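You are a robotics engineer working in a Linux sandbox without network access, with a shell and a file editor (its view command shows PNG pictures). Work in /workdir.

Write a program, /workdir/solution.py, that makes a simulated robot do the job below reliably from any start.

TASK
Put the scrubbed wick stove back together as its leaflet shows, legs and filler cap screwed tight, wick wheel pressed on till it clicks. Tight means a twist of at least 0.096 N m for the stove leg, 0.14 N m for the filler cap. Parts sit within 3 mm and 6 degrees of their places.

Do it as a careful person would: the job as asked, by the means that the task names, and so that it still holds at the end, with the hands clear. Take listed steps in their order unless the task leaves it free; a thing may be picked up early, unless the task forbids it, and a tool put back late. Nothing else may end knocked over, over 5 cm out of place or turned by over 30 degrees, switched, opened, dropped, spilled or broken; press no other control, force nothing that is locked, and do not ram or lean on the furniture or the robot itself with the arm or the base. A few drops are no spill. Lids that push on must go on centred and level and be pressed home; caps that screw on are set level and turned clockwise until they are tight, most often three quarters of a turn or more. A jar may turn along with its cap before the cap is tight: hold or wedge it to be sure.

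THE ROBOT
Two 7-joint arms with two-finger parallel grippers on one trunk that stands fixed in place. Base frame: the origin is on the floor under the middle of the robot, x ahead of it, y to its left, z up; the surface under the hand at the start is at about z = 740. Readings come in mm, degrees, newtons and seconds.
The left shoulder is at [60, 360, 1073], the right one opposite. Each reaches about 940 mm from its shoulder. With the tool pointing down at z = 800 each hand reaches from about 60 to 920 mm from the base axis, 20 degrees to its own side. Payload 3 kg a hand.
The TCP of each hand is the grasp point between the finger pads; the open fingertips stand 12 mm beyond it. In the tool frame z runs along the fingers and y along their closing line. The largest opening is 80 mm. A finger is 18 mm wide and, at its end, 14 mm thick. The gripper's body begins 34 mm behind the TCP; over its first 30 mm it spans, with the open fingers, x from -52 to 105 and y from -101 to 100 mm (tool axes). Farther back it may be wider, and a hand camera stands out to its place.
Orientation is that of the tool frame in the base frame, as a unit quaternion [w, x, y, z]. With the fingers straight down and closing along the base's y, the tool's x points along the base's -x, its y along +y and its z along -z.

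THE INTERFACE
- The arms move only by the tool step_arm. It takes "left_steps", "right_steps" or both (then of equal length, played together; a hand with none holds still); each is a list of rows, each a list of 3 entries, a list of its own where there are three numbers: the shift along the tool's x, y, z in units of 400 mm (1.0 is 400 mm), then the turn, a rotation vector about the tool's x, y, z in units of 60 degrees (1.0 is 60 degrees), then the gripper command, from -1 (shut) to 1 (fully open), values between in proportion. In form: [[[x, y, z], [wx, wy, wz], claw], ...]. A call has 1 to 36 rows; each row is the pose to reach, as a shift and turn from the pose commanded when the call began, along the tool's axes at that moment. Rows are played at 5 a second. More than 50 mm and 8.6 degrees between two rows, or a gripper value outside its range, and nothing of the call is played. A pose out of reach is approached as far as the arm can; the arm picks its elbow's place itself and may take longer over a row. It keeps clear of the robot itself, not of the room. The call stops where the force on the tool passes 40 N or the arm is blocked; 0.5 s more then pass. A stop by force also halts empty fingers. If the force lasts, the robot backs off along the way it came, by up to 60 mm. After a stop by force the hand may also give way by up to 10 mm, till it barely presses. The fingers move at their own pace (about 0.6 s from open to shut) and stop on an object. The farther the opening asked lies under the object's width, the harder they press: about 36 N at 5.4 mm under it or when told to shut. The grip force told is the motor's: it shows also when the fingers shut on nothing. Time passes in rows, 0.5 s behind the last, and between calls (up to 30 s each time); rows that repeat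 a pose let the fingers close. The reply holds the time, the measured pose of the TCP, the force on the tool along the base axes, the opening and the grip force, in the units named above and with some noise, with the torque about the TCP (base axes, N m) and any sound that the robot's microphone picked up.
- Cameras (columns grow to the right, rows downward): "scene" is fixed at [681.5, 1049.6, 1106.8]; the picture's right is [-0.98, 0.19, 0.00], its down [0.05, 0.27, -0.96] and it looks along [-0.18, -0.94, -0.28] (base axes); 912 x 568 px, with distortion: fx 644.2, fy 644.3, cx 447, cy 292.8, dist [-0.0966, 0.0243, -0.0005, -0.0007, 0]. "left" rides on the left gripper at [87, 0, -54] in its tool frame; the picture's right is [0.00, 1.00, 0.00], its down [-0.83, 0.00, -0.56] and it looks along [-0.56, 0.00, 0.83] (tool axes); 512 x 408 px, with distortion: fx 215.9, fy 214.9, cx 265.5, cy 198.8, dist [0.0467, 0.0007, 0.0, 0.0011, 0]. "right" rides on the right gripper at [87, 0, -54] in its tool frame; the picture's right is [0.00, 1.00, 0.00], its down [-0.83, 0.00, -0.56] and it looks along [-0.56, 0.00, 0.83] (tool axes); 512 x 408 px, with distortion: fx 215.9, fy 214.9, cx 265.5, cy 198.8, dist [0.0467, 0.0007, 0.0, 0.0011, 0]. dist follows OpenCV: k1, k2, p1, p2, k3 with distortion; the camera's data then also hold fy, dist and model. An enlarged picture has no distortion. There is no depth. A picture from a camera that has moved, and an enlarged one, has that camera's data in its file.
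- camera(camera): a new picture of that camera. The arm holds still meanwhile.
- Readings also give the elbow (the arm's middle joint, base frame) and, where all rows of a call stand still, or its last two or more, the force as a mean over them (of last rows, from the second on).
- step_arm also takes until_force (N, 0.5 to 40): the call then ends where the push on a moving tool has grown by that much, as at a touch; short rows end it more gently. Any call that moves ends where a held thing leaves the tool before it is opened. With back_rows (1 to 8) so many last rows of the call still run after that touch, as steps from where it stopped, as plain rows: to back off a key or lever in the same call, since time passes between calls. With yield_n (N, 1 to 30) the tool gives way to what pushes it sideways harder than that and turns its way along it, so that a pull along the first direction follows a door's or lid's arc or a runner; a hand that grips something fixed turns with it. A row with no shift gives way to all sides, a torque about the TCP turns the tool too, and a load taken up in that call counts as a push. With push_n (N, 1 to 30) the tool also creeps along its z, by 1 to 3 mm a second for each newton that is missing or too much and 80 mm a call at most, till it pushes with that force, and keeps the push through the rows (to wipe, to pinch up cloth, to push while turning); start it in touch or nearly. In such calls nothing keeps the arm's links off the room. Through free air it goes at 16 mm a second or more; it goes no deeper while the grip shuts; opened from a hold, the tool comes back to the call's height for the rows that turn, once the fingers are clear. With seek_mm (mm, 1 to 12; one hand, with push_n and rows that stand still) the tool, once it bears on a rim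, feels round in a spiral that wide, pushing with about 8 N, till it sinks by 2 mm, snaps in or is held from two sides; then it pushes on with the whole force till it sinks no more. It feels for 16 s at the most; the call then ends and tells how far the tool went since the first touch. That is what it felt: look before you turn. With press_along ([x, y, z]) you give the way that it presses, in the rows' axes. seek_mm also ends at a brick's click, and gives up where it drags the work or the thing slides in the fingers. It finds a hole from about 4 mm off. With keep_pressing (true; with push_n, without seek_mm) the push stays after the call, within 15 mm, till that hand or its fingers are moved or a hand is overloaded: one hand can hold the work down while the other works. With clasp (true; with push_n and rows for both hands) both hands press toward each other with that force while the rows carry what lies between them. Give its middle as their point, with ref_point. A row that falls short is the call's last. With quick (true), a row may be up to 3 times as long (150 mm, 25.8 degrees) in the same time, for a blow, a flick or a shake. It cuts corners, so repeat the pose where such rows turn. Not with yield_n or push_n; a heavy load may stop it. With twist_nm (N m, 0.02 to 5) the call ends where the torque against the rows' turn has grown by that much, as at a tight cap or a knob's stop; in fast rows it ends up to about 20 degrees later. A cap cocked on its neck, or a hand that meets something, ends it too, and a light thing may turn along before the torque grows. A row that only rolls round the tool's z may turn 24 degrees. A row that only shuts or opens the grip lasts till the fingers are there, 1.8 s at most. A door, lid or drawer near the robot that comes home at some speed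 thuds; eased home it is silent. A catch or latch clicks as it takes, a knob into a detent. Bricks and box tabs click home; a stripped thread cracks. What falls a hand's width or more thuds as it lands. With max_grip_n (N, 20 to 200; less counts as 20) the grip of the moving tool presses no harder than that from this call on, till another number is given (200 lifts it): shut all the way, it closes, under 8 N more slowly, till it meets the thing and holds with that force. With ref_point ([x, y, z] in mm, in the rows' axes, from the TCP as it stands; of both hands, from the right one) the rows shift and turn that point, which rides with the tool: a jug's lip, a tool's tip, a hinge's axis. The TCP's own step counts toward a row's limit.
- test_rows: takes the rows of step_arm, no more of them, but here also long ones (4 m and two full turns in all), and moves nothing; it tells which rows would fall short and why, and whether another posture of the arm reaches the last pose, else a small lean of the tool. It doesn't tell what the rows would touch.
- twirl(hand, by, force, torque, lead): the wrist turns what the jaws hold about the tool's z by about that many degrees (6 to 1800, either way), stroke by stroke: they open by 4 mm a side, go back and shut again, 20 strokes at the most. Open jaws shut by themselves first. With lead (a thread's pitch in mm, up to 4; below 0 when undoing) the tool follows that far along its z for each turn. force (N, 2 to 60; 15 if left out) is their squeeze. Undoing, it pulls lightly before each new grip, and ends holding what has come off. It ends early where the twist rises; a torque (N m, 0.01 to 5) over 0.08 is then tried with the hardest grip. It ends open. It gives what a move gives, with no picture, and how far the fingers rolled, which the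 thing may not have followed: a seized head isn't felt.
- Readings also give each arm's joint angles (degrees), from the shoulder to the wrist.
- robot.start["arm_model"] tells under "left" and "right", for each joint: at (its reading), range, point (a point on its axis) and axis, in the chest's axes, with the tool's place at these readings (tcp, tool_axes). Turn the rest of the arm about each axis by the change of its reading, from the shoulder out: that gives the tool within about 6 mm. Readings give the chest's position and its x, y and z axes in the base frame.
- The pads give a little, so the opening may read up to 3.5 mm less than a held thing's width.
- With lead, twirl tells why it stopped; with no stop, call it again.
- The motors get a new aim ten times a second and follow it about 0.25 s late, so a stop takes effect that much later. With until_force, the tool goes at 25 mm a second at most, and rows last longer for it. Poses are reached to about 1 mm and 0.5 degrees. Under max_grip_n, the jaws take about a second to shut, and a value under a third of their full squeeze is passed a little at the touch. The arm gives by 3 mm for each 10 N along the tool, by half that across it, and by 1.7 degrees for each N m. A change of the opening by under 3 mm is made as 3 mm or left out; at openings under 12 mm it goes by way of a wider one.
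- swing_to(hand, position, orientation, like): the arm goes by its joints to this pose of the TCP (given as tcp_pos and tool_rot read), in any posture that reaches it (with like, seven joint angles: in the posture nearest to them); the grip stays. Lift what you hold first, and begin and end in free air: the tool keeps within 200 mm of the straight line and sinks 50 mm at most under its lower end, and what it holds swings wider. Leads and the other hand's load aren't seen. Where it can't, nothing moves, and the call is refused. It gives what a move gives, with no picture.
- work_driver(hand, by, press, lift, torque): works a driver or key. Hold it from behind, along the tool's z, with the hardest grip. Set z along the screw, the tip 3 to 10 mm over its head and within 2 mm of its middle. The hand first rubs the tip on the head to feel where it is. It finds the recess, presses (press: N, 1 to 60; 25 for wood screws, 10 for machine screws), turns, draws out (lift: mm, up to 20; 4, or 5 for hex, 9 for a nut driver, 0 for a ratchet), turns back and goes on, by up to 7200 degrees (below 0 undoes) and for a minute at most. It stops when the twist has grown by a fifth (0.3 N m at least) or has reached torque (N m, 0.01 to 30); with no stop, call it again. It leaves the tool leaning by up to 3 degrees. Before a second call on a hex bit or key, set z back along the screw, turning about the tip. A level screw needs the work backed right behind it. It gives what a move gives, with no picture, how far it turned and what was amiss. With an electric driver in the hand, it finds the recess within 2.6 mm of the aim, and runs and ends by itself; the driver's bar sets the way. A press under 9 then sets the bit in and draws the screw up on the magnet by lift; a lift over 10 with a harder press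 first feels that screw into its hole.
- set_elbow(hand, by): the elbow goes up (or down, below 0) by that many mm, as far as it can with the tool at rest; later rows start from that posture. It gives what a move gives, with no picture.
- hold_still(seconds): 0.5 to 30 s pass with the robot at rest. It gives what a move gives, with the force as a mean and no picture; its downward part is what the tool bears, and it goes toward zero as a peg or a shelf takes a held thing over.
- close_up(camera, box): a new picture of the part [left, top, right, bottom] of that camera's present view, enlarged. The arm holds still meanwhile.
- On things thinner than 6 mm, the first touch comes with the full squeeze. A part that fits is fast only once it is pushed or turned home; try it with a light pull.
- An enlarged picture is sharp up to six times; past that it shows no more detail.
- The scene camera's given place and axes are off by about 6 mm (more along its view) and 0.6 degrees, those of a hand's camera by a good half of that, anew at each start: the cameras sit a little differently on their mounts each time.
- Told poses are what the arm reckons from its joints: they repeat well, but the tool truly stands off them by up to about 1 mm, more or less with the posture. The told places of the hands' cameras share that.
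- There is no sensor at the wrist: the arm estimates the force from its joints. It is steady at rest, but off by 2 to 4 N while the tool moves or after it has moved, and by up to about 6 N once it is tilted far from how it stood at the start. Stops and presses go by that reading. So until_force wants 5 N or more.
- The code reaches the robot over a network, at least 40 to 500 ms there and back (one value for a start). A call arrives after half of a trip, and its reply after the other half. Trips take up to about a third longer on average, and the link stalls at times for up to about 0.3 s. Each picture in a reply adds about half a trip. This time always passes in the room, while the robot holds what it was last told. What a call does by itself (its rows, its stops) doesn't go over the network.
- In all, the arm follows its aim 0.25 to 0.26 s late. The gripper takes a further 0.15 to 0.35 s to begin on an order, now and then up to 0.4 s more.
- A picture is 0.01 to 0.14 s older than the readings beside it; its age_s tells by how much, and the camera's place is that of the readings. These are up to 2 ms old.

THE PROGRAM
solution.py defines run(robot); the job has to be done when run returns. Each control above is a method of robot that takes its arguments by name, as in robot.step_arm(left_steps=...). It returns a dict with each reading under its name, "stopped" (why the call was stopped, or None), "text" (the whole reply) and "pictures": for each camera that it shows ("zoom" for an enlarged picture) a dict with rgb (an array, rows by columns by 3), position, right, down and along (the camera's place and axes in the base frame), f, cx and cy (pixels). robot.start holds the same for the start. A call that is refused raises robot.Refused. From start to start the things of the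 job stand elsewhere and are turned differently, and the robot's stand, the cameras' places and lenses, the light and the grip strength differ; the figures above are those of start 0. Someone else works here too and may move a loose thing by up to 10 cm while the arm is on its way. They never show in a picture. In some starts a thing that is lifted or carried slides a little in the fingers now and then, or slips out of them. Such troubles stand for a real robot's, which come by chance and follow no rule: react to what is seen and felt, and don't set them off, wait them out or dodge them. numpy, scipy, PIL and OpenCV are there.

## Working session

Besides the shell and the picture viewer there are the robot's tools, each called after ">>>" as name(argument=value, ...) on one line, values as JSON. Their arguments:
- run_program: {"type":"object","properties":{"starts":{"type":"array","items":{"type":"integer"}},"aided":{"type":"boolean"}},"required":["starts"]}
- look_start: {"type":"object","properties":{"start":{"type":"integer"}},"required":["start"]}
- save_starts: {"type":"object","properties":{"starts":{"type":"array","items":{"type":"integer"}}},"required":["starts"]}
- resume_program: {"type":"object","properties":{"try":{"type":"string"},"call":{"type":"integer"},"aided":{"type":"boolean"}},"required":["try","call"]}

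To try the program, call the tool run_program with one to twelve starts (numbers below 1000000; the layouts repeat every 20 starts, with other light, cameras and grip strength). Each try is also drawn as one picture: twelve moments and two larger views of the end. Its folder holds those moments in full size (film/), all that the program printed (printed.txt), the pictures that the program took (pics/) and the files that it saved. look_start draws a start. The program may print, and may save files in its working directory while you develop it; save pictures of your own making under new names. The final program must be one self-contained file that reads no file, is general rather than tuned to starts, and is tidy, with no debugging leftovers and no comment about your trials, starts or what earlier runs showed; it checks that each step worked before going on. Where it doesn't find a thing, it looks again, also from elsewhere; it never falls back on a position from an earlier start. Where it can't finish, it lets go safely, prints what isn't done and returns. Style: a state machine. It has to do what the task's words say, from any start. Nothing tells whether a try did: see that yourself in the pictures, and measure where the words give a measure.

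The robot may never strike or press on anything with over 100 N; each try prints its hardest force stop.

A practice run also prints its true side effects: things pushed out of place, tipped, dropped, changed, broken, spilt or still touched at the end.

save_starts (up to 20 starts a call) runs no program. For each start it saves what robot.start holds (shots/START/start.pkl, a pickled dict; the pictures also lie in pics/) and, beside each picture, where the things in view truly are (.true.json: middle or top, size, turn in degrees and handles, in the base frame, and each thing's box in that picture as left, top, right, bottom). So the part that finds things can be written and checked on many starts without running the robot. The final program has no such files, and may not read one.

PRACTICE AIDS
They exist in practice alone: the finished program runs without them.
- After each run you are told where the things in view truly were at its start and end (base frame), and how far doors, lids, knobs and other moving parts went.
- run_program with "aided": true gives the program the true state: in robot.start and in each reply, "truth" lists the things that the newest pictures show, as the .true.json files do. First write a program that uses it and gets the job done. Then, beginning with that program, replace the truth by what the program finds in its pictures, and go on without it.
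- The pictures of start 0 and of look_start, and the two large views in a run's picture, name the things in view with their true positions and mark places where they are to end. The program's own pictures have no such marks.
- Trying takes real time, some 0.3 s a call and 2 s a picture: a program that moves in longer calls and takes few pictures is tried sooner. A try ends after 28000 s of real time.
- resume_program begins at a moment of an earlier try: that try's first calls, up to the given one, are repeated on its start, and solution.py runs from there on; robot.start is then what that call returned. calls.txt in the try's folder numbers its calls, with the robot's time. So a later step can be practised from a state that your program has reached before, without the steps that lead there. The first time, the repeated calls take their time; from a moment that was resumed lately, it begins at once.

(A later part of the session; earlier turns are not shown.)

>>> run_program(starts=[213,211,217,302,304,306,309,310,312,315,319,300])

```text
start 213: the program ran to its end; ended at 2079 s after 738 calls; force stops 0; side effects: none; picture: runs/026_start213/film.png
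truly, at the start (base frame, mm): brass wick holder middle [491.0, 156.0, 770.0], turned -34.0 degrees; brass wick holder middle [479.0, 314.0, 770.0], turned 43.0 degrees; brass wick holder middle [425.0, 335.0, 770.0], turned 83.0 degrees; brass wick holder middle [363.0, 331.0, 770.0], turned -108.0 degrees; brass wick holder middle [447.0, 130.0, 770.0], turned 19.0 degrees; brass wick holder middle [461.0, 214.0, 770.0], turned 104.0 degrees; wick trough middle [425.0, -205.0, 762.0], turned -90.0 degrees; narrow flame sleeve middle [651.0, 17.0, 785.0], turned 160.0 degrees; wide flame sleeve middle [628.0, 123.0, 786.0], turned -90.0 degrees; chimney jacket middle [625.0, -150.0, 798.0], turned -90.0 degrees; stove top plate middle [617.0, 329.0, 757.0], turned -94.0 degrees; pot stand middle [660.0, -380.0, 766.0], turned -177.0 degrees; stove leg middle [395.0, 300.0, 823.0], turned -90.0 degrees; stove leg middle [395.0, 350.0, 823.0], turned -90.0 degrees; stove leg middle [395.0, 400.0, 823.0], turned -90.0 degrees; filler cap middle [447.0, -363.0, 761.0], turned 124.0 degrees
truly, at the end (base frame, mm): brass wick holder middle [454.0, -43.0, 822.0], turned -34.0 degrees; brass wick holder middle [421.0, -24.0, 822.0], turned 41.0 degrees; brass wick holder middle [421.0, 12.0, 822.0], turned 100.0 degrees; brass wick holder middle [453.0, 31.0, 822.0], turned -34.0 degrees; brass wick holder middle [485.0, -23.0, 822.0], turned 34.0 degrees; brass wick holder middle [485.0, 13.0, 822.0], turned 132.0 degrees; wick trough middle [454.0, -6.0, 834.0], turned -30.0 degrees; narrow flame sleeve middle [453.0, -6.0, 861.0], turned 160.0 degrees; wide flame sleeve middle [454.0, -6.0, 862.0], turned -92.0 degrees; chimney jacket middle [453.0, -5.0,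 874.0], turned -95.0 degrees; flame spreader middle [454.0, -6.0, 901.0], turned 165.0 degrees; stove top plate middle [453.0, -6.0, 945.0], turned -89.0 degrees; pot stand middle [454.0, -6.0, 956.0], turned -150.0 degrees; stove leg middle [543.0, -5.0, 875.0], turned -84.0 degrees; stove leg middle [409.0, -84.0, 875.0], turned -78.0 degrees; stove leg middle [408.0, 72.0, 875.0], turned -82.0 degrees
pick: the left hand met something

start 211: the program ran to its end; ended at 1911 s after 732 calls; force stops 0; side effects: none; picture: runs/026_start211/film.png
truly, at the start (base frame, mm): brass wick holder middle [343.0, 332.0, 770.0], turned 155.0 degrees; brass wick holder middle [344.0, 240.0, 770.0], turned -59.0 degrees; brass wick holder middle [364.0, 202.0, 770.0], turned 31.0 degrees; brass wick holder middle [454.0, 195.0, 770.0], turned 54.0 degrees; brass wick holder middle [439.0, 271.0, 770.0], turned -50.0 degrees; brass wick holder middle [319.0, 147.0, 746.0], turned 91.0 degrees; wick trough middle [425.0, -205.0, 762.0], turned -90.0 degrees; narrow flame sleeve middle [612.0, -35.0, 785.0], turned -13.0 degrees; wide flame sleeve middle [691.0, 171.0, 786.0], turned -6.0 degrees; chimney jacket middle [571.0, -196.0, 798.0], turned 85.0 degrees; flame spreader middle [422.0, -327.0, 762.0], turned -62.0 degrees; stove top plate middle [579.0, 372.0, 757.0], turned 92.0 degrees; pot stand middle [582.0, -401.0, 766.0], turned 85.0 degrees; fuel strainer middle [350.0, -410.0, 761.0], turned -15.0 degrees; stove leg middle [395.0, 300.0, 823.0], turned -90.0 degrees; stove leg middle [395.0, 350.0, 823.0], turned -90.0 degrees
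truly, at the end (base frame, mm): brass wick holder middle [422.0, -24.0, 822.0], turned -176.0 degrees; brass wick holder middle [421.0, 13.0, 822.0], turned -57.0 degrees; brass wick holder middle [485.0, 13.0, 822.0], turned 48.0 degrees; brass wick holder middle [486.0, -24.0, 822.0], turned 56.0 degrees; brass wick holder middle [454.0, -42.0, 822.0], turned -70.0 degrees; brass wick holder middle [453.0, 32.0, 822.0], turned -124.0 degrees; wick trough middle [453.0, -6.0, 834.0], turned -90.0 degrees; narrow flame sleeve middle [454.0, -6.0, 861.0], turned 55.0 degrees; wide flame sleeve middle [453.0, -6.0, 862.0], turned -5.0 degrees; chimney jacket middle [453.0, -6.0, 874.0], turned 88.0 degrees; flame spreader middle [454.0, -6.0, 901.0], turned -63.0 degrees; stove top plate middle [454.0, -5.0, 945.0], turned 31.0 degrees; pot stand middle [454.0, -4.0, 956.0], turned 91.0 degrees; stove leg middle [544.0, -5.0, 875.0], turned -89.0 degrees; stove leg middle [409.0, -84.0, 875.0], turned -87.0 degrees; stove leg middle [408.0, 72.0, 875.0], turned -86.0 degrees
pick: the fuel strainer has moved

start 217: the program ran to its end; ended at 1829 s after 708 calls; force stops 0; side effects: none; picture: runs/026_start217/film.png
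truly, at the start (base frame, mm): brass wick holder middle [513.0, 372.0, 770.0], turned -3.0 degrees; brass wick holder middle [604.0, 275.0, 770.0], turned -16.0 degrees; brass wick holder middle [586.0, 414.0, 770.0], turned -122.0 degrees; brass wick holder middle [513.0, 187.0, 770.0], turned 121.0 degrees; brass wick holder middle [546.0, 133.0, 770.0], turned 178.0 degrees; brass wick holder middle [588.0, 382.0, 770.0], turned -16.0 degrees; wick trough middle [524.0, -190.0, 762.0], turned 1.0 degrees; narrow flame sleeve middle [772.0, -21.0, 785.0], turned 20.0 degrees; wide flame sleeve middle [778.0, 123.0, 786.0], turned -90.0 degrees; chimney jacket middle [775.0, -150.0, 798.0], turned -90.0 degrees; flame spreader middle [545.0, -330.0, 762.0], turned -90.0 degrees; stove top plate middle [763.0, 401.0, 757.0], turned -19.0 degrees; pot stand middle [759.0, -368.0, 766.0], turned 119.0 degrees; fuel strainer middle [596.0, -439.0, 761.0], turned -172.0 degrees; stove leg middle [545.0, 300.0, 823.0], turned -90.0 degrees; stove leg middle [545.0, 350.0, 823.0], turned -90.0 degrees
truly, at the end (base frame, mm): brass wick holder middle [629.0, -21.0, 822.0], turned -1.0 degrees; brass wick holder middle [564.0, 14.0, 822.0], turned -24.0 degrees; brass wick holder middle [628.0, 16.0, 822.0], turned -87.0 degrees; brass wick holder middle [565.0, -23.0, 822.0], turned 116.0 degrees; brass wick holder middle [595.0, 33.0, 822.0], turned -178.0 degrees; brass wick holder middle [598.0, -41.0, 822.0], turned 1.0 degrees; wick trough middle [596.0, -4.0, 834.0], turned -88.0 degrees; narrow flame sleeve middle [596.0, -4.0, 861.0], turned 21.0 degrees; wide flame sleeve middle [596.0, -4.0, 862.0], turned -91.0 degrees; chimney jacket middle [595.0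, -4.0, 874.0], turned -94.0 degrees; flame spreader middle [595.0, -3.0, 901.0], turned -95.0 degrees; stove top plate middle [596.0, -4.0, 945.0], turned 31.0 degrees; pot stand middle [596.0, -3.0, 956.0], turned 92.0 degrees; stove leg middle [554.0, -83.0, 875.0], turned -83.0 degrees; stove leg middle [549.0, 73.0, 875.0], turned -81.0 degrees; stove leg middle [686.0, -1.0, 875.0], turned -84.0 degrees
pick: the filler cap has moved
carry: stopped in row 7 (right hand): the held thing left the tool; the commanded pose is now the measured one

start 302: the program ran to its end; ended at 1693 s after 674 calls; force stops 0; side effects: none; picture: runs/026_start302/film.png
truly, at the start (base frame, mm): brass wick holder middle [417.0, 129.0, 770.0], turned 83.0 degrees; brass wick holder middle [446.0, 70.0, 770.0], turned 176.0 degrees; brass wick holder middle [365.0, 119.0, 746.0], turned -91.0 degrees; brass wick holder middle [501.0, 312.0, 770.0], turned -124.0 degrees; brass wick holder middle [394.0, 209.0, 770.0], turned -47.0 degrees; brass wick holder middle [379.0, 37.0, 760.0], turned -141.0 degrees; wick trough middle [475.0, -255.0, 762.0], turned -90.0 degrees; narrow flame sleeve middle [744.0, -85.0, 785.0], turned 25.0 degrees; wide flame sleeve middle [723.0, 88.0, 786.0], turned 77.0 degrees; chimney jacket middle [675.0, -200.0, 798.0], turned -90.0 degrees; flame spreader middle [400.0, -438.0, 762.0], turned 149.0 degrees; stove top plate middle [639.0, 284.0, 757.0], turned -179.0 degrees; pot stand middle [672.0, -434.0, 766.0], turned -9.0 degrees; fuel strainer middle [429.0, -508.0, 751.0], turned -73.0 degrees; stove leg middle [445.0, 250.0, 823.0], turned -90.0 degrees; stove leg middle [445.0, 300.0, 823.0], turned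 -90.0 degrees
truly, at the end (base frame, mm): brass wick holder middle [504.0, -92.0, 822.0], turned 82.0 degrees; brass wick holder middle [472.0, -74.0, 822.0], turned 177.0 degrees; brass wick holder middle [536.0, -74.0, 822.0], turned -55.0 degrees; brass wick holder middle [504.0, -18.0, 822.0], turned -123.0 degrees; brass wick holder middle [472.0, -37.0, 822.0], turned -39.0 degrees; brass wick holder middle [536.0, -37.0, 822.0], turned -149.0 degrees; wick trough middle [503.0, -55.0, 834.0], turned -150.0 degrees; narrow flame sleeve middle [503.0, -55.0, 861.0], turned 2.0 degrees; wide flame sleeve middle [503.0, -55.0, 862.0], turned 112.0 degrees; chimney jacket middle [504.0, -55.0, 874.0], turned -166.0 degrees; flame spreader middle [504.0, -55.0, 901.0], turned 170.0 degrees; stove top plate middle [504.0, -55.0, 945.0], turned 150.0 degrees; pot stand middle [504.0, -56.0, 956.0], turned -30.0 degrees; stove leg middle [459.0, -134.0, 875.0], turned -83.0 degrees; stove leg middle [594.0, -55.0, 875.0], turned -85.0 degrees; stove leg middle [458.0, 22.0, 875.0], turned -77.0 degrees
carry: stopped in row 8 (right hand): the held thing left the tool; the commanded pose is now the measured one

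start 304: the program ran to its end; ended at 1589 s after 631 calls; force stops 0; side effects: none; picture: runs/026_start304/film.png
truly, at the start (base frame, mm): brass wick holder middle [530.0, 188.0, 770.0], turned 39.0 degrees; brass wick holder middle [582.0, 188.0, 770.0], turned 168.0 degrees; brass wick holder middle [493.0, 210.0, 770.0], turned -90.0 degrees; brass wick holder middle [475.0, 95.0, 760.0], turned -142.0 degrees; brass wick holder middle [607.0, 114.0, 770.0], turned -136.0 degrees; brass wick holder middle [510.0, 240.0, 770.0], turned -138.0 degrees; wick trough middle [575.0, -255.0, 762.0], turned -90.0 degrees; narrow flame sleeve middle [768.0, -94.0, 785.0], turned 177.0 degrees; wide flame sleeve middle [793.0, 75.0, 786.0], turned 134.0 degrees; chimney jacket middle [775.0, -200.0, 798.0], turned -90.0 degrees; flame spreader middle [612.0, -378.0, 762.0], turned 156.0 degrees; stove top plate middle [754.0, 301.0, 757.0], turned -77.0 degrees; pot stand middle [799.0, -405.0, 766.0], turned -71.0 degrees; fuel strainer middle [480.0, -335.0, 751.0], turned -75.0 degrees; stove leg middle [545.0, 250.0, 823.0], turned -90.0 degrees; stove leg middle [545.0, 300.0, 823.0], turned -90.0 degrees
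truly, at the end (base frame, mm): brass wick holder middle [572.0, -74.0, 822.0], turned 42.0 degrees; brass wick holder middle [635.0, -36.0, 822.0], turned 166.0 degrees; brass wick holder middle [604.0, -92.0, 822.0], turned -123.0 degrees; brass wick holder middle [571.0, -37.0, 822.0], turned -141.0 degrees; brass wick holder middle [602.0, -18.0, 822.0], turned -135.0 degrees; brass wick holder middle [635.0, -73.0, 822.0], turned -81.0 degrees; wick trough middle [602.0, -55.0, 834.0], turned -89.0 degrees; narrow flame sleeve middle [602.0, -55.0, 861.0], turned -131.0 degrees; wide flame sleeve middle [602.0, -55.0, 862.0], turned 44.0 degrees; chimney jacket middle [602.0, -56.0, 874.0], turned -87.0 degrees; flame spreader middle [603.0, -55.0, 901.0], turned 157.0 degrees; stove top plate middle [602.0, -56.0, 945.0], turned -89.0 degrees; pot stand middle [603.0, -55.0, 956.0], turned -89.0 degrees; stove leg middle [557.0, 22.0, 875.0], turned -88.0 degrees; stove leg middle [560.0, -134.0, 875.0], turned -84.0 degrees; stove leg middle [693.0, -53.0, 875.0], turned -95.0 degrees

start 306: the program ran to its end; ended at 1605 s after 647 calls; force stops 0; side effects: none; picture: runs/026_start306/film.png
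truly, at the start (base frame, mm): brass wick holder middle [494.0, 214.0, 770.0], turned 9.0 degrees; brass wick holder middle [482.0, 417.0, 770.0], turned 174.0 degrees; brass wick holder middle [510.0, 168.0, 770.0], turned 139.0 degrees; brass wick holder middle [415.0, 252.0, 770.0], turned 166.0 degrees; brass wick holder middle [481.0, 304.0, 770.0], turned -11.0 degrees; brass wick holder middle [380.0, 219.0, 760.0], turned -5.0 degrees; wick trough middle [446.0, -205.0, 762.0], turned 18.0 degrees; narrow flame sleeve middle [743.0, -37.0, 785.0], turned 12.0 degrees; wide flame sleeve middle [714.0, 123.0, 786.0], turned 46.0 degrees; chimney jacket middle [675.0, -150.0, 798.0], turned -90.0 degrees; flame spreader middle [495.0, -382.0, 762.0], turned 171.0 degrees; stove top plate middle [615.0, 416.0, 757.0], turned -89.0 degrees; pot stand middle [642.0, -422.0, 766.0], turned -87.0 degrees; fuel strainer middle [580.0, -191.0, 761.0], turned -117.0 degrees; stove leg middle [445.0, 300.0, 823.0], turned -90.0 degrees; stove leg middle [445.0, 350.0, 823.0], turned -90.0 degrees
truly, at the end (base frame, mm): brass wick holder middle [503.0, -43.0, 822.0], turned 10.0 degrees; brass wick holder middle [471.0, 12.0, 822.0], turned 153.0 degrees; brass wick holder middle [535.0, -24.0, 822.0], turned 138.0 degrees; brass wick holder middle [471.0, -25.0, 822.0], turned 173.0 degrees; brass wick holder middle [503.0, 31.0, 822.0], turned -13.0 degrees; brass wick holder middle [535.0, 12.0, 822.0], turned 0.0 degrees; wick trough middle [503.0, -6.0, 834.0], turned 30.0 degrees; narrow flame sleeve middle [504.0, -5.0, 861.0], turned -18.0 degrees; wide flame sleeve middle [503.0, -6.0, 862.0], turned 42.0 degrees; chimney jacket middle [503.0, -5.0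, 874.0], turned -93.0 degrees; flame spreader middle [504.0, -5.0, 901.0], turned 171.0 degrees; stove top plate middle [503.0, -6.0, 945.0], turned -90.0 degrees; pot stand middle [503.0, -4.0, 956.0], turned -90.0 degrees; stove leg middle [593.0, -6.0, 875.0], turned -81.0 degrees; stove leg middle [458.0, -84.0, 875.0], turned -82.0 degrees; stove leg middle [457.0, 72.0, 875.0], turned -84.0 degrees

start 309: the program ran to its end; ended at 1997 s after 729 calls; force stops 0; side effects: none; picture: runs/026_start309/film.png
truly, at the start (base frame, mm): brass wick holder middle [409.0, 206.0, 770.0], turned -119.0 degrees; brass wick holder middle [475.0, 416.0, 770.0], turned -103.0 degrees; brass wick holder middle [483.0, 162.0, 770.0], turned 154.0 degrees; brass wick holder middle [493.0, 318.0, 770.0], turned -14.0 degrees; brass wick holder middle [517.0, 155.0, 770.0], turned -134.0 degrees; brass wick holder middle [362.0, 118.0, 746.0], turned 91.0 degrees; wick trough middle [463.0, -216.0, 762.0], turned -2.0 degrees; narrow flame sleeve middle [687.0, -35.0, 785.0], turned 27.0 degrees; wide flame sleeve middle [708.0, 143.0, 786.0], turned -92.0 degrees; chimney jacket middle [703.0, -151.0, 798.0], turned -5.0 degrees; flame spreader middle [403.0, -335.0, 762.0], turned -12.0 degrees; stove top plate middle [692.0, 368.0, 757.0], turned -177.0 degrees; pot stand middle [695.0, -426.0, 765.0], turned -122.0 degrees; fuel strainer middle [473.0, -318.0, 761.0], turned -87.0 degrees; stove leg middle [445.0, 300.0, 823.0], turned -90.0 degrees; stove leg middle [445.0, 350.0, 823.0], turned -90.0 degrees
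truly, at the end (base frame, mm): brass wick holder middle [471.0, -24.0, 822.0], turned -117.0 degrees; brass wick holder middle [471.0, 13.0, 822.0], turned -100.0 degrees; brass wick holder middle [535.0, -24.0, 822.0], turned 155.0 degrees; brass wick holder middle [503.0, 31.0, 822.0], turned -13.0 degrees; brass wick holder middle [503.0, -42.0, 822.0], turned -140.0 degrees; brass wick holder middle [535.0, 13.0, 822.0], turned 26.0 degrees; wick trough middle [503.0, -6.0, 834.0], turned -29.0 degrees; narrow flame sleeve middle [504.0, -6.0, 861.0], turned 71.0 degrees; wide flame sleeve middle [503.0, -5.0, 862.0], turned -94.0 degrees; chimney jacket middle [503.0, -6.0, 874.0], turned -5.0 degrees; flame spreader middle [503.0, -5.0, 901.0], turned -14.0 degrees; stove top plate middle [502.0, -5.0, 945.0], turned 150.0 degrees; pot stand middle [503.0, -5.0, 956.0], turned -90.0 degrees; stove leg middle [458.0, -83.0, 875.0], turned -86.0 degrees; stove leg middle [458.0, 72.0, 875.0], turned -83.0 degrees; stove leg middle [593.0, -5.0, 875.0], turned -81.0 degrees
pick: the filler cap has moved
carry: stopped in row 9 (right hand): the held thing left the tool; the commanded pose is now the measured one

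start 310: the program ran to its end; ended at 1659 s after 657 calls; force stops 0; side effects: none; picture: runs/026_start310/film.png
truly, at the start (base frame, mm): brass wick holder middle [545.0, 506.0, 746.0], turned 0.0 degrees; brass wick holder middle [427.0, 317.0, 760.0], turned -110.0 degrees; brass wick holder middle [545.0, 299.0, 770.0], turned -96.0 degrees; brass wick holder middle [540.0, 328.0, 770.0], turned -47.0 degrees; brass wick holder middle [446.0, 195.0, 770.0], turned -33.0 degrees; brass wick holder middle [428.0, 427.0, 760.0], turned 65.0 degrees; wick trough middle [525.0, -155.0, 762.0], turned -90.0 degrees; narrow flame sleeve middle [789.0, 48.0, 785.0], turned 173.0 degrees; wide flame sleeve middle [728.0, 173.0, 786.0], turned -90.0 degrees; chimney jacket middle [725.0, -100.0, 798.0], turned -90.0 degrees; flame spreader middle [530.0, -300.0, 762.0], turned -87.0 degrees; stove top plate middle [702.0, 360.0, 757.0], turned 100.0 degrees; pot stand middle [788.0, -311.0, 766.0], turned 37.0 degrees; fuel strainer middle [456.0, -406.0, 751.0], turned 162.0 degrees; stove leg middle [495.0, 350.0, 823.0], turned -90.0 degrees; stove leg middle [495.0, 400.0, 823.0], turned -90.0 degrees
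truly, at the end (base frame, mm): brass wick holder middle [522.0, 25.0, 822.0], turned 61.0 degrees; brass wick holder middle [586.0, 63.0, 822.0], turned -109.0 degrees; brass wick holder middle [554.0, 7.0, 822.0], turned -72.0 degrees; brass wick holder middle [554.0, 81.0, 822.0], turned -64.0 degrees; brass wick holder middle [587.0, 26.0, 822.0], turned -33.0 degrees; brass wick holder middle [522.0, 63.0, 822.0], turned 72.0 degrees; wick trough middle [553.0, 44.0, 834.0], turned -30.0 degrees; narrow flame sleeve middle [553.0, 45.0, 861.0], turned 169.0 degrees; wide flame sleeve middle [553.0, 44.0, 862.0], turned -78.0 degrees; chimney jacket middle [553.0, 45.0, 874.0], turned -89.0 degrees; flame spreader middle [553.0, 45.0, 901.0], turned -88.0 degrees; stove top plate middle [554.0, 45.0, 945.0], turned 150.0 degrees; pot stand middle [554.0, 46.0, 956.0], turned 31.0 degrees; stove leg middle [644.0, 45.0, 875.0], turned -82.0 degrees; stove leg middle [510.0, -34.0, 875.0], turned -88.0 degrees; stove leg middle [509.0, 122.0, 875.0], turned -87.0 degrees
pick: the top plate has moved

start 312: the program ran to its end; ended at 1669 s after 683 calls; force stops 0; side effects: none; picture: runs/026_start312/film.png
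truly, at the start (base frame, mm): brass wick holder middle [395.0, 263.0, 770.0], turned 60.0 degrees; brass wick holder middle [405.0, 331.0, 770.0], turned 39.0 degrees; brass wick holder middle [498.0, 245.0, 770.0], turned -26.0 degrees; brass wick holder middle [405.0, 158.0, 770.0], turned 117.0 degrees; brass wick holder middle [507.0, 170.0, 770.0], turned -128.0 degrees; brass wick holder middle [463.0, 238.0, 770.0], turned -168.0 degrees; wick trough middle [475.0, -205.0, 762.0], turned -90.0 degrees; narrow flame sleeve middle [727.0, -34.0, 785.0], turned 116.0 degrees; wide flame sleeve middle [729.0, 125.0, 786.0], turned 67.0 degrees; chimney jacket middle [675.0, -150.0, 798.0], turned -90.0 degrees; flame spreader middle [383.0, -330.0, 760.0], turned 36.0 degrees; stove top plate middle [632.0, 317.0, 757.0], turned -90.0 degrees; pot stand middle [686.0, -406.0, 766.0], turned 27.0 degrees; fuel strainer middle [385.0, -464.0, 750.0], turned 0.0 degrees; stove leg middle [445.0, 300.0, 823.0], turned -90.0 degrees; stove leg middle [445.0, 350.0, 823.0], turned -90.0 degrees
truly, at the end (base frame, mm): brass wick holder middle [536.0, 13.0, 822.0], turned 91.0 degrees; brass wick holder middle [471.0, 13.0, 822.0], turned 71.0 degrees; brass wick holder middle [472.0, -24.0, 822.0], turned -31.0 degrees; brass wick holder middle [536.0, -24.0, 822.0], turned 123.0 degrees; brass wick holder middle [504.0, -42.0, 822.0], turned -131.0 degrees; brass wick holder middle [504.0, 32.0, 822.0], turned -174.0 degrees; wick trough middle [504.0, -6.0, 834.0], turned -150.0 degrees; narrow flame sleeve middle [504.0, -6.0, 861.0], turned 115.0 degrees; wide flame sleeve middle [504.0, -6.0, 862.0], turned 73.0 degrees; chimney jacket middle [504.0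, -6.0, 874.0], turned -93.0 degrees; flame spreader middle [504.0, -5.0, 901.0], turned 34.0 degrees; stove top plate middle [504.0, -6.0, 945.0], turned -90.0 degrees; pot stand middle [504.0, -7.0, 956.0], turned 30.0 degrees; stove leg middle [459.0, -83.0, 875.0], turned -90.0 degrees; stove leg middle [594.0, -5.0, 875.0], turned -100.0 degrees; stove leg middle [459.0, 73.0, 875.0], turned -84.0 degrees

start 315: the program ran to its end; ended at 1896 s after 742 calls; force stops 1, the hardest at 40 N; side effects: none; picture: runs/026_start315/film.png
truly, at the start (base frame, mm): brass wick holder middle [497.0, 180.0, 770.0], turned 166.0 degrees; brass wick holder middle [458.0, 71.0, 770.0], turned 139.0 degrees; brass wick holder middle [352.0, 216.0, 770.0], turned -56.0 degrees; brass wick holder middle [539.0, 125.0, 770.0], turned 74.0 degrees; brass wick holder middle [365.0, 358.0, 770.0], turned -11.0 degrees; brass wick holder middle [425.0, 344.0, 770.0], turned 164.0 degrees; wick trough middle [478.0, -301.0, 762.0], turned 10.0 degrees; narrow flame sleeve middle [617.0, -75.0, 785.0], turned -40.0 degrees; wide flame sleeve middle [637.0, 92.0, 786.0], turned 93.0 degrees; chimney jacket middle [625.0, -200.0, 798.0], turned -90.0 degrees; flame spreader middle [324.0, -382.0, 758.0], turned 89.0 degrees; stove top plate middle [665.0, 319.0, 757.0], turned -155.0 degrees; pot stand middle [667.0, -441.0, 766.0], turned 175.0 degrees; fuel strainer middle [489.0, -406.0, 761.0], turned -98.0 degrees; stove leg middle [395.0, 250.0, 823.0], turned -90.0 degrees; stove leg middle [395.0, 300.0, 823.0], turned -90.0 degrees
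truly, at the end (base frame, mm): brass wick holder middle [487.0, -38.0, 822.0], turned 166.0 degrees; brass wick holder middle [486.0, -75.0, 822.0], turned 140.0 degrees; brass wick holder middle [455.0, -20.0, 822.0], turned 32.0 degrees; brass wick holder middle [454.0, -93.0, 822.0], turned 79.0 degrees; brass wick holder middle [422.0, -75.0, 822.0], turned -71.0 degrees; brass wick holder middle [423.0, -38.0, 822.0], turned 155.0 degrees; wick trough middle [454.0, -57.0, 834.0], turned 30.0 degrees; narrow flame sleeve middle [455.0, -57.0, 861.0], turned 4.0 degrees; wide flame sleeve middle [454.0, -57.0, 862.0], turned 92.0 degrees; chimney jacket middle [455.0, -57.0, 874.0], turned -89.0 degrees; flame spreader middle [455.0, -57.0, 901.0], turned 80.0 degrees; stove top plate middle [455.0, -56.0, 945.0], turned 149.0 degrees; pot stand middle [454.0, -55.0, 956.0], turned -90.0 degrees; stove leg middle [544.0, -57.0, 875.0], turned -89.0 degrees; stove leg middle [410.0, 22.0, 875.0], turned -86.0 degrees; stove leg middle [409.0, -134.0, 875.0], turned -97.0 degrees

start 319: the program ran to its end; ended at 1972 s after 749 calls; force stops 1, the hardest at 40 N; side effects: none; picture: runs/026_start319/film.png
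truly, at the start (base frame, mm): brass wick holder middle [359.0, 231.0, 770.0], turned 174.0 degrees; brass wick holder middle [333.0, 98.0, 760.0], turned -55.0 degrees; brass wick holder middle [359.0, 259.0, 770.0], turned 10.0 degrees; brass wick holder middle [317.0, 382.0, 746.0], turned -89.0 degrees; brass wick holder middle [444.0, 261.0, 770.0], turned -45.0 degrees; brass wick holder middle [496.0, 115.0, 770.0], turned 96.0 degrees; wick trough middle [425.0, -255.0, 762.0], turned -90.0 degrees; narrow flame sleeve middle [697.0, -54.0, 785.0], turned -139.0 degrees; wide flame sleeve middle [628.0, 73.0, 786.0], turned -90.0 degrees; chimney jacket middle [651.0, -201.0, 798.0], turned -157.0 degrees; flame spreader middle [363.0, -392.0, 762.0], turned 67.0 degrees; stove top plate middle [636.0, 340.0, 757.0], turned -68.0 degrees; pot stand middle [661.0, -457.0, 765.0], turned -116.0 degrees; fuel strainer middle [406.0, -505.0, 751.0], turned 157.0 degrees; stove leg middle [395.0, 250.0, 823.0], turned -90.0 degrees; stove leg middle [395.0, 300.0, 823.0], turned -90.0 degrees
truly, at the end (base frame, mm): brass wick holder middle [486.0, -74.0, 822.0], turned -51.0 degrees; brass wick holder middle [453.0, -19.0, 822.0], turned -85.0 degrees; brass wick holder middle [485.0, -37.0, 822.0], turned -18.0 degrees; brass wick holder middle [454.0, -93.0, 822.0], turned 99.0 degrees; wick trough middle [453.0, -56.0, 834.0], turned -30.0 degrees; narrow flame sleeve middle [453.0, -56.0, 861.0], turned -127.0 degrees; wide flame sleeve middle [453.0, -55.0, 862.0], turned -87.0 degrees; chimney jacket middle [454.0, -56.0, 874.0], turned -157.0 degrees; flame spreader middle [453.0, -55.0, 901.0], turned 68.0 degrees; stove top plate middle [454.0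, -56.0, 945.0], turned -90.0 degrees; pot stand middle [454.0, -56.0, 956.0], turned -90.0 degrees; stove leg middle [544.0, -56.0, 875.0], turned -88.0 degrees; stove leg middle [409.0, 22.0, 875.0], turned -86.0 degrees; stove leg middle [409.0, -134.0, 875.0], turned -91.0 degrees; filler cap middle [371.0, -56.0, 820.0], turned -58.0 degrees; wick wheel middle [496.0, -129.0, 816.0], turned 173.0 degrees
pick: the wick trough is stuck

start 300: the program ran to its end; ended at 1597 s after 618 calls; force stops 0; side effects: none; picture: runs/026_start300/film.png
truly, at the start (base frame, mm): brass wick holder middle [534.0, 316.0, 770.0], turned -107.0 degrees; brass wick holder middle [570.0, 298.0, 770.0], turned 176.0 degrees; brass wick holder middle [510.0, 492.0, 760.0], turned -2.0 degrees; brass wick holder middle [458.0, 196.0, 770.0], turned 116.0 degrees; brass wick holder middle [426.0, 372.0, 760.0], turned 0.0 degrees; brass wick holder middle [519.0, 230.0, 770.0], turned -107.0 degrees; wick trough middle [525.0, -155.0, 762.0], turned -90.0 degrees; narrow flame sleeve middle [643.0, 227.0, 785.0], turned -118.0 degrees; wide flame sleeve middle [760.0, 154.0, 786.0], turned -113.0 degrees; chimney jacket middle [756.0, 5.0, 798.0], turned 93.0 degrees; flame spreader middle [495.0, -280.0, 762.0], turned -90.0 degrees; stove top plate middle [725.0, 421.0, 757.0], turned 88.0 degrees; pot stand middle [736.0, -364.0, 766.0], turned -4.0 degrees; fuel strainer middle [571.0, -273.0, 761.0], turned -128.0 degrees; stove leg middle [495.0, 350.0, 823.0], turned -90.0 degrees; stove leg middle [495.0, 400.0, 823.0], turned -90.0 degrees
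truly, at the end (base frame, mm): brass wick holder middle [554.0, 82.0, 822.0], turned -117.0 degrees; brass wick holder middle [554.0, 8.0, 822.0], turned 178.0 degrees; brass wick holder middle [522.0, 63.0, 822.0], turned -20.0 degrees; brass wick holder middle [586.0, 26.0, 822.0], turned 119.0 degrees; brass wick holder middle [521.0, 26.0, 822.0], turned 5.0 degrees; brass wick holder middle [585.0, 63.0, 822.0], turned -115.0 degrees; wick trough middle [553.0, 44.0, 834.0], turned -150.0 degrees; narrow flame sleeve middle [553.0, 45.0, 861.0], turned -116.0 degrees; wide flame sleeve middle [553.0, 45.0, 862.0], turned -167.0 degrees; chimney jacket middle [553.0, 45.0, 874.0], turned 75.0 degrees; flame spreader middle [553.0, 45.0, 901.0], turned -87.0 degrees; stove top plate middle [555.0, 44.0, 945.0], turned 150.0 degrees; pot stand middle [555.0, 45.0, 956.0], turned -30.0 degrees; stove leg middle [644.0, 45.0, 875.0], turned -85.0 degrees; stove leg middle [509.0, -33.0, 875.0], turned -87.0 degrees; stove leg middle [509.0, 123.0, 875.0], turned -87.0 degrees
```

```bash
cd /workdir; for r in runs/026_*; do echo "== $r"; grep -n "!!!!\|passed its limit\|END\|not done\|REFUSED" $r/log.txt | cut -c1-260; grep -c "sits" $r/log.txt; grep "heard: snap" $r/log.txt | cut -c1-170; done
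```

```text
== runs/026_start211
19:  !!!! the fuel strainer has moved
492:END 1911.4 3833
19
    #168 step_arm {'until_force': 30} p[497.9, -77.7, 825.5] F[-2.3, -1.6, 0.4] w25.0 heard: snap | stopped in row 20 (left hand): touch
== runs/026_start213
36:  !!!! the left hand met something
503:END 2079.1 4254
19
    #168 step_arm {'until_force': 30} p[495.8, -78.4, 824.2] F[0.9, -1.9, -0.6] w24.5 heard: snap | stopped in row 17 (left hand): touch
== runs/026_start217
61:  !!!! the filler cap has moved
388:  !!!! stopped in row 7 (right hand): the held thing left the tool; the commanded pose is now the measured one
459:END 1829.3 3902
19
    #122 step_arm {'until_force': 30} p[647.3, -80.4, 823.8] F[4.7, -3.7, 0.4] w24.4 heard: snap | stopped in row 22 (left hand): touch
== runs/026_start300
426:END 1597.0 3595
19
    #126 step_arm {'until_force': 30} p[597.9, -31.1, 824.4] F[2.0, 3.3, 0.6] w25.2 heard: snap | stopped in row 16 (right hand): touch
== runs/026_start302
357:  !!!! stopped in row 8 (right hand): the held thing left the tool; the commanded pose is now the measured one
449:END 1692.9 3407
19
    #121 step_arm {'until_force': 30} p[547.3, -128.2, 822.4] F[-2.3, 0.2, 2.5] w24.1 heard: snap | stopped in row 16 (left hand): touch
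== runs/026_start304
439:END 1589.3 3606
19
    #124 step_arm {'until_force': 30} p[646.0, -127.4, 824.5] F[-1.6, -2.8, 2.5] w24.1 heard: snap | stopped in row 15 (right hand): touch
== runs/026_start306
442:END 1604.6 3491
19
    #120 step_arm {'until_force': 30} p[547.7, -79.1, 817.6] F[-0.5, -4.1, -2.8] w24.7 heard: snap | stopped in row 22 (left hand): touch
== runs/026_start309
56:  !!!! the filler cap has moved
378:  !!!! stopped in row 9 (right hand): the held thing left the tool; the commanded pose is now the measured one
468:END 1996.9 4089
19
    #120 step_arm {'until_force': 30} p[547.8, -77.2, 820.4] F[0.8, 1.6, 0.7] w25.2 heard: snap | stopped in row 20 (left hand): touch
== runs/026_start310
388:  !!!! the top plate has moved
439:END 1658.9 3630
19
    #122 step_arm {'until_force': 30} p[600.3, -27.5, 824.6] F[-0.1, -1.0, 2.6] w24.7 heard: snap | stopped in row 22 (left hand): touch
== runs/026_start312
471:END 1669.4 3820
19
    #146 step_arm {'until_force': 30} p[546.0, -76.0, 823.0] F[-0.2, 2.2, 2.7] w25.2 heard: snap | stopped in row 18 (left hand): touch
== runs/026_start315
48:    #126 step_arm {'until_force': 30} p[490.1, -135.8, 816.0] F[-0.6, 1.2, 0.2] w24.3 heard: snap | stops so far: 1, the hardest at 40 N | stopped in row 17 (left hand): the force on the tool passed its limit at 40 N (the readings are from after the stop)
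864:END 1896.4 4051
19
    #126 step_arm {'until_force': 30} p[490.1, -135.8, 816.0] F[-0.6, 1.2, 0.2] w24.3 heard: snap | stops so far: 1, the hardest at 40 N | stopped in row 17 (left hand): 
== runs/026_start319
257:    #413 step_arm {'until_force': 18} p[425.3, -254.6, 773.9] F[-0.3, -0.7, 0.3] w49.9 stops so far: 1, the hardest at 40 N | stopped in row 3 (right hand): the force on the tool passed its limit at 40 N (the readings are from after the stop)
258:  !!!! the wick trough is stuck
693:END 1971.5 4096
19
    #124 step_arm {'until_force': 30} p[501.3, -126.6, 822.3] F[3.1, 0.4, -4.4] w25.4 heard: snap | stopped in row 17 (left hand): touch
```

View /workdir/runs/026_start319/film.png

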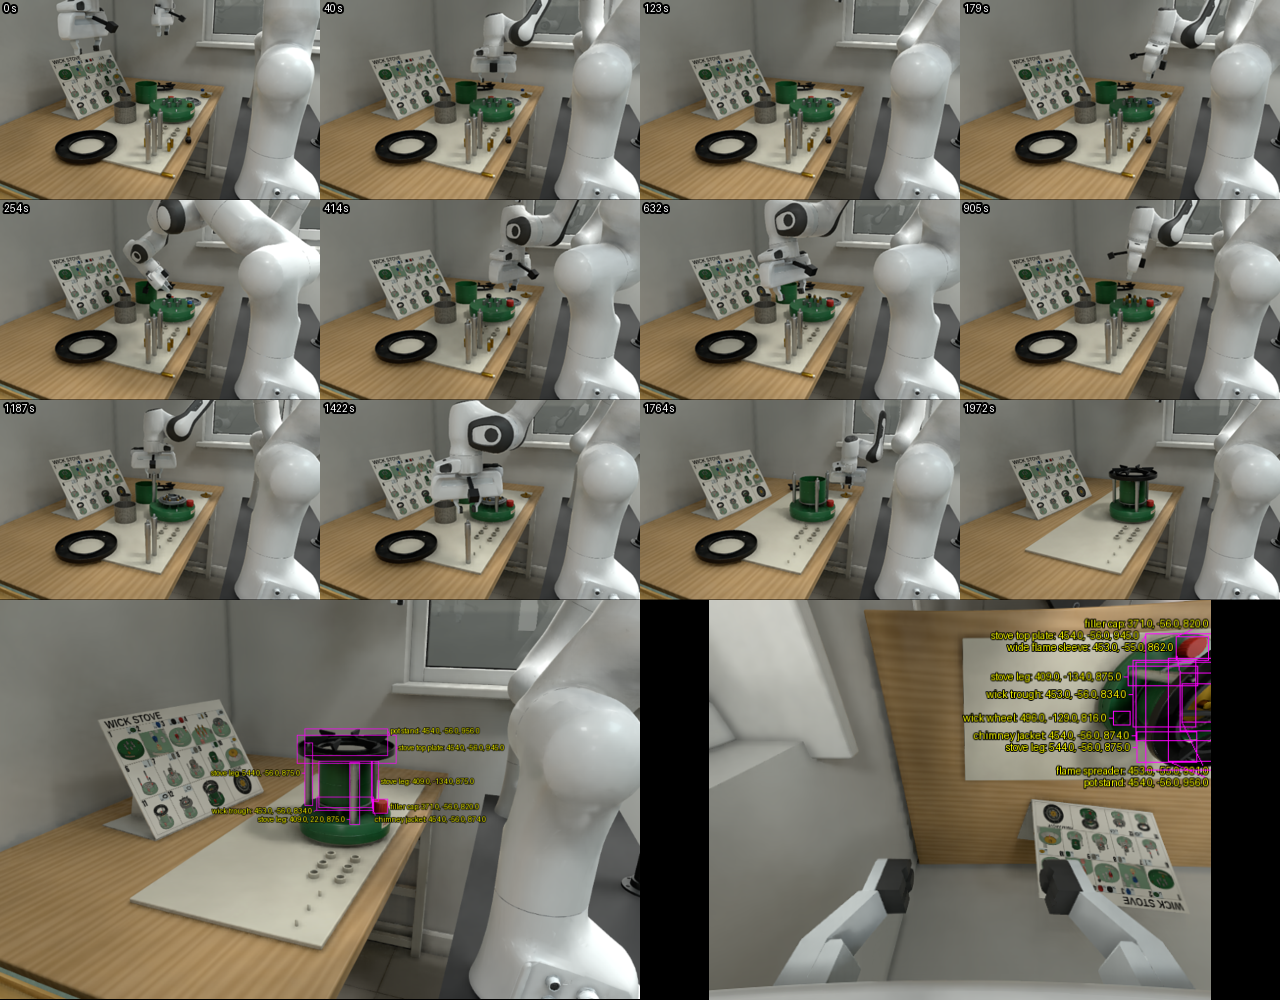

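```bash
cd /workdir && awk '$1>=120 && $1<=130' runs/026_start315/all.txt | cut -c1-250; sed -n 30,60p runs/026_start315/log.txt | cut -c1-200; echo; awk '$1>=405 && $1<=415' runs/026_start319/all.txt | cut -c1-250; sed -n 248,258p runs/026_start319/log.txt | cut -c1-200;  grep -n "wick trough" -A3 runs/026_start319/log.txt | grep -v "#[0-9]* step_arm {}" | sed -n 20,50p | cut -c1-200; echo; sed -n 26,38p runs/026_start213/log.txt | cut -c1-220
```

```text
121 step_arm left 2 {'until_force': 12} t 239.5 real 866 [490.8, -134.4, 843.5] [0.1, 0.3, -0.1] [-0.38, 0.17, 0.08] 24.6 [55.8, 51.6, 9.7, 81.9, -60.7, 87.0, -40.0] None
122 step_arm left 6 {'until_force': 12} t 241.4 real 869 [490.2, -134.7, 833.2] [0.0, 0.3, 0.7] [-0.37, 0.16, -0.04] 24.6 [56.1, 52.6, 9.4, 81.7, -61.3, 86.5, -39.3] None
124 step_arm left 2 {'until_force': 12} t 242.8 real 874 [490.8, -134.6, 832.5] [0.0, 0.0, 0.5] [-0.3, 0.06, 0.07] 24.6 [55.9, 52.9, 9.6, 81.2, -60.8, 86.6, -39.6] None
125 step_arm left 7 {'until_force': 7} t 244.9 real 884 [490.6, -135.1, 820.8] [-0.3, 1.1, 4.1] [-0.49, 0.29, 0.06] 24.6 [56.0, 53.9, 9.4, 81.2, -61.3, 85.5, -38.6] None
126 step_arm left 34 {'until_force': 30} t 248.9 real 917 [490.1, -135.8, 816.0] [-0.6, 1.2, 0.2] [-0.2, 0.23, 0.02] 24.3 [56.5, 55.0, 9.1, 80.1, -61.2, 86.2, -38.5] stopped in row 17 (left hand): the force on the tool passed its limit at 40 N (the r
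127 step_arm left 4 {} t 250.7 real 929 [491.1, -135.3, 816.1] [-0.4, 0.0, -0.8] [-0.21, 0.17, 0.0] 37.3 [56.4, 55.0, 9.1, 80.0, -61.2, 86.2, -38.7] None
128 step_arm left 14 {'until_force': 12} t 254.2 real 935 [490.6, -136.1, 845.4] [0.6, 0.8, -1.9] [-0.19, 0.08, 0.1] 37.3 [56.3, 51.7, 9.4, 81.6, -60.7, 87.3, -40.1] None
129 step_arm left 12 {} t 257.4 real 938 [506.3, -116.0, 951.8] [-0.9, -0.5, 0.7] [-0.21, 0.16, -0.11] 37.3 [30.5, 29.1, 22.3, 97.4, -24.9, 62.0, -56.5] None
130 set_elbow left 0 {'hand': 'left', 'by': 9.83} t 258.4 real 939 [506.2, -116.1, 951.9] [-1.0, -0.4, 0.7] [-0.22, 0.15, -0.1] 37.3 [30.5, 29.1, 22.3, 97.4, -25.0, 62.0, -56.4] None
[11] #101 t190 r795 LOCATE wick wheel
    #103 set_elbow {'hand': 'left', 'by': 22.6} p[434.4, 479.6, 941.3] F[-0.9, 0.5, 0.9] w79.9 
    at [353.5  413.83 752.13] by [0.55 0.   0.22] tilt 92.1 like 0.73 14s
[12] #106 t200 r809 PLAN wick wheel
    left cost 20.4 yaw -95>-130 lean 33>60 home True -> PICK
[13] #108 t200 r822 PICK wick wheel
    #116 step_arm {'until_force': 18} p[353.5, 419.3, 785.8] F[-1.6, -1.0, -0.1] w24.6 
    last look [-0.61  0.41 -0.  ] width 24.6 joints [  -8.   13.  -11.  155.   39.   44. -151.]
[14] #116 t228 r844 CARRY wick wheel
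    #118 set_elbow {'hand': 'left', 'by': 22.32} p[488.5, -134.3, 856.9] F[0.3, 1.5, 0.2] w24.6 
    #120 in hand: shift [ 0.55 -1.79  0.3 ] turn [ 1.74  0.2  -0.  ] support 0.85
    stove True [ 0.56 -0.07] yaw -0.17 support 0.99
[15] #120 t238 r864 SEAT wick wheel
    #123 in hand: shift [ 0.07 -0.3   0.11] turn [ 0.23  0.08 -0.  ] support 0.87
    stove True [-0.16  0.17] yaw -0.06 support 0.98
    #125 step_arm {'until_force': 7} p[490.6, -135.1, 820.8] F[-0.3, 1.1, 4.1] w24.6 
    left -0.7 side [-0.01 -0.37] F [-0.3  1.1  4.1]
[16] #125 t245 r884 FASTEN wick wheel
    #126 step_arm {'until_force': 30} p[490.1, -135.8, 816.0] F[-0.6, 1.2, 0.2] w24.3 heard: snap | stops so far: 1, the hardest at 40 N | stopped in row 17 (left hand): the force on the tool passed i
    #127 step_arm {} p[491.1, -135.3, 816.1] F[-0.4, 0.0, -0.8] w37.3 stops so far: 1, the hardest at 40 N
    left -5.3 side [ 0.49 -0.37] F [-0.4  0.  -0.8]
[17] #127 t251 r929 RELEASE wick wheel
    #128 step_arm {'until_force': 12} p[490.6, -136.1, 845.4] F[0.6, 0.8, -1.9] w37.3 stops so far: 1, the hardest at 40 N
[18] #128 t254 r935 VERIFY wick wheel
    #129 step_arm {} p[506.3, -116.0, 951.8] F[-0.9, -0.5, 0.7] w37.3 stops so far: 1, the hardest at 40 N
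    #130 set_elbow {'hand': 'left', 'by': 9.83} p[506.2, -116.1, 951.9] F[-1.0, -0.4, 0.7] w37.3 stops so far: 1, the hardest at 40 N
    #132 step_arm {} p[482.9, -130.1, 952.4] F[-0.7, 1.0, 0.7] w37.3 stops so far: 1, the hardest at 40 N
    stove True [-0.52 -1.09] yaw -0.12 support 1.00
    sits [ 41.86 -72.49  56.12] tilt 0.0 support 0.92 CHOOSE
[19] #133 t264 r947 CHOOSE 
    #134 step_arm {} p[450.4, 365.2, 1281.7] F[-1.2, -0.3, 0.1] w37.3 stops so far: 1, the hardest at 40 N

406 step_arm right 7 {} t 925.0 real 1902 [425.1, -255.1, 932.2] [0.0, -2.0, 0.6] [0.17, 0.0, -0.01] 58.9 [27.7, -15.4, -12.6, 158.6, -5.5, 36.5, -69.9] None
407 step_arm right 27 {'until_force': 12} t 931.1 real 1907 [425.5, -255.7, 802.7] [0.0, -0.9, 0.9] [0.04, 0.12, 0.03] 58.9 [27.5, 10.1, -9.5, 158.6, 8.9, 11.5, -80.5] None
409 step_arm right 3 {'until_force': 12} t 932.7 real 1909 [425.2, -254.8, 795.2] [0.4, -1.6, 1.5] [0.12, 0.0, -0.03] 58.9 [27.7, 11.8, -9.3, 158.4, 8.6, 10.0, -80.2] None
410 step_arm right 7 {'until_force': 12} t 934.8 real 1911 [425.1, -254.5, 768.7] [-0.2, -0.7, -0.4] [0.08, -0.11, 0.07] 58.9 [22.9, 17.5, -3.9, 156.8, 12.6, 5.8, -83.1] None
411 step_arm right 2 {'until_force': 12} t 935.8 real 1912 [425.1, -255.1, 769.0] [0.0, -0.4, 1.0] [-0.06, -0.05, 0.02] 58.9 [22.9, 17.4, -3.9, 156.9, 12.6, 5.9, -83.1] None
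412 step_arm right 4 {} t 937.7 real 1920 [425.3, -254.9, 769.0] [-0.3, -1.0, 0.6] [0.04, -0.1, -0.01] 49.0 [23.0, 17.4, -4.0, 156.8, 12.5, 6.0, -83.1] None
413 step_arm right 7 {'until_force': 18} t 938.9 real 1925 [425.3, -254.6, 773.9] [-0.3, -0.7, 0.3] [0.01, -0.12, -0.04] 49.9 [23.5, 16.4, -4.6, 157.2, 12.1, 6.7, -82.7] stopped in row 3 (right hand): the force on the tool passed its limit at 40 N (t
414 step_arm right 4 {} t 940.6 real 1930 [425.1, -254.6, 773.9] [-0.4, -0.4, 0.1] [-0.01, -0.12, -0.04] 55.8 [23.5, 16.4, -4.6, 157.2, 12.1, 6.7, -82.7] None
415 step_arm right 14 {'until_force': 25} t 944.1 real 1933 [424.8, -254.6, 833.3] [-0.1, -1.0, 0.5] [0.09, 0.0, -0.09] 55.8 [27.8, 3.5, -11.1, 159.6, 2.6, 17.1, -75.6] None
[90] #396 t902 r1874 VERIFY wick holder
    stove True [0.06 0.26] yaw 0.48 support 0.95
    sits [ 0.07 36.99 50.89] tilt 0.0 support 0.92 CHOOSE
[91] #400 t912 r1885 CHOOSE 
[92] #400 t912 r1885 LOCATE wick trough
    at [ 425.31 -254.87  762.27] by [ 0.27 -0.31 -0.  ] tilt 0.0 like 0.94 11s
[93] #404 t920 r1896 PLAN wick trough
    right cost 6.7 yaw 90>30 lean 0>0 home True -> PICK
[94] #405 t920 r1900 PICK wick trough
    #413 step_arm {'until_force': 18} p[425.3, -254.6, 773.9] F[-0.3, -0.7, 0.3] w49.9 stops so far: 1, the hardest at 40 N | stopped in row 3 (right hand): the force on the tool passed its limit at 4
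  !!!! the wick trough is stuck
299:[101] #460 t1036 r2063 CARRY wick trough
301-    #462 step_arm {'until_force': 12} p[454.2, -56.9, 873.8] F[-1.2, -0.6, -1.0] w49.0 stops so far: 1, the hardest at 40 N
302-    #463 in hand: shift [-0.54  0.09  0.7 ] turn [-0.08  0.08 -0.2 ] support 0.98
--
304:[102] #463 t1041 r2072 SEAT wick trough
305-    #464 step_arm {'until_force': 12} p[455.0, -55.0, 875.2] F[-0.9, -1.6, -1.6] w49.0 stops so far: 1, the hardest at 40 N
306-    #465 step_arm {'until_force': 12} p[454.9, -55.9, 865.6] F[-0.6, -0.7, -0.5] w49.0 stops so far: 1, the hardest at 40 N
307-    #466 in hand: shift [ 0.02  0.01 -0.  ] turn [-0.   -0.    0.06] support 0.97
--
312:[103] #468 t1048 r2084 RELEASE wick trough
314-    #470 step_arm {'until_force': 12} p[454.6, -55.5, 871.8] F[-1.6, -0.4, -0.8] w60.8 stops so far: 1, the hardest at 40 N
315:[104] #470 t1052 r2089 VERIFY wick trough
318-    stove True [ 0.25 -0.1 ] yaw 0.37 support 0.92

    stove True [ 0.41 -0.06] yaw -0.47 support 0.99
    sits [-82.61   0.34  53.78] tilt 0.0 support 0.95 CHOOSE
[10] #99 t212 r647 CHOOSE 
    #101 set_elbow {'hand': 'right', 'by': 12.75} p[447.6, -425.5, 1280.2] F[0.1, -0.8, -1.0] w33.3 
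[11] #101 t222 r655 LOCATE wick wheel
    at [537.18 173.45 758.58] by [-0.18 -0.78 -0.67] tilt 0.0 like 0.88 12s
[12] #105 t232 r667 PLAN wick wheel
    left cost 11.9 yaw -69>-70 lean 15>15 home True -> PICK
[13] #106 t232 r670 PICK wick wheel
    #111 step_arm {'until_force': 12} p[537.8, 172.9, 784.4] F[-1.4, -1.5, 0.6] w36.0 stopped in row 3 (left hand): touch
  !!!! the left hand met something
[14] #111 t249 r690 RECOVER wick wheel
    #113 step_arm {'until_force': 25} p[538.0, 173.1, 844.2] F[1.0, -2.2, -0.9] w42.2 
```

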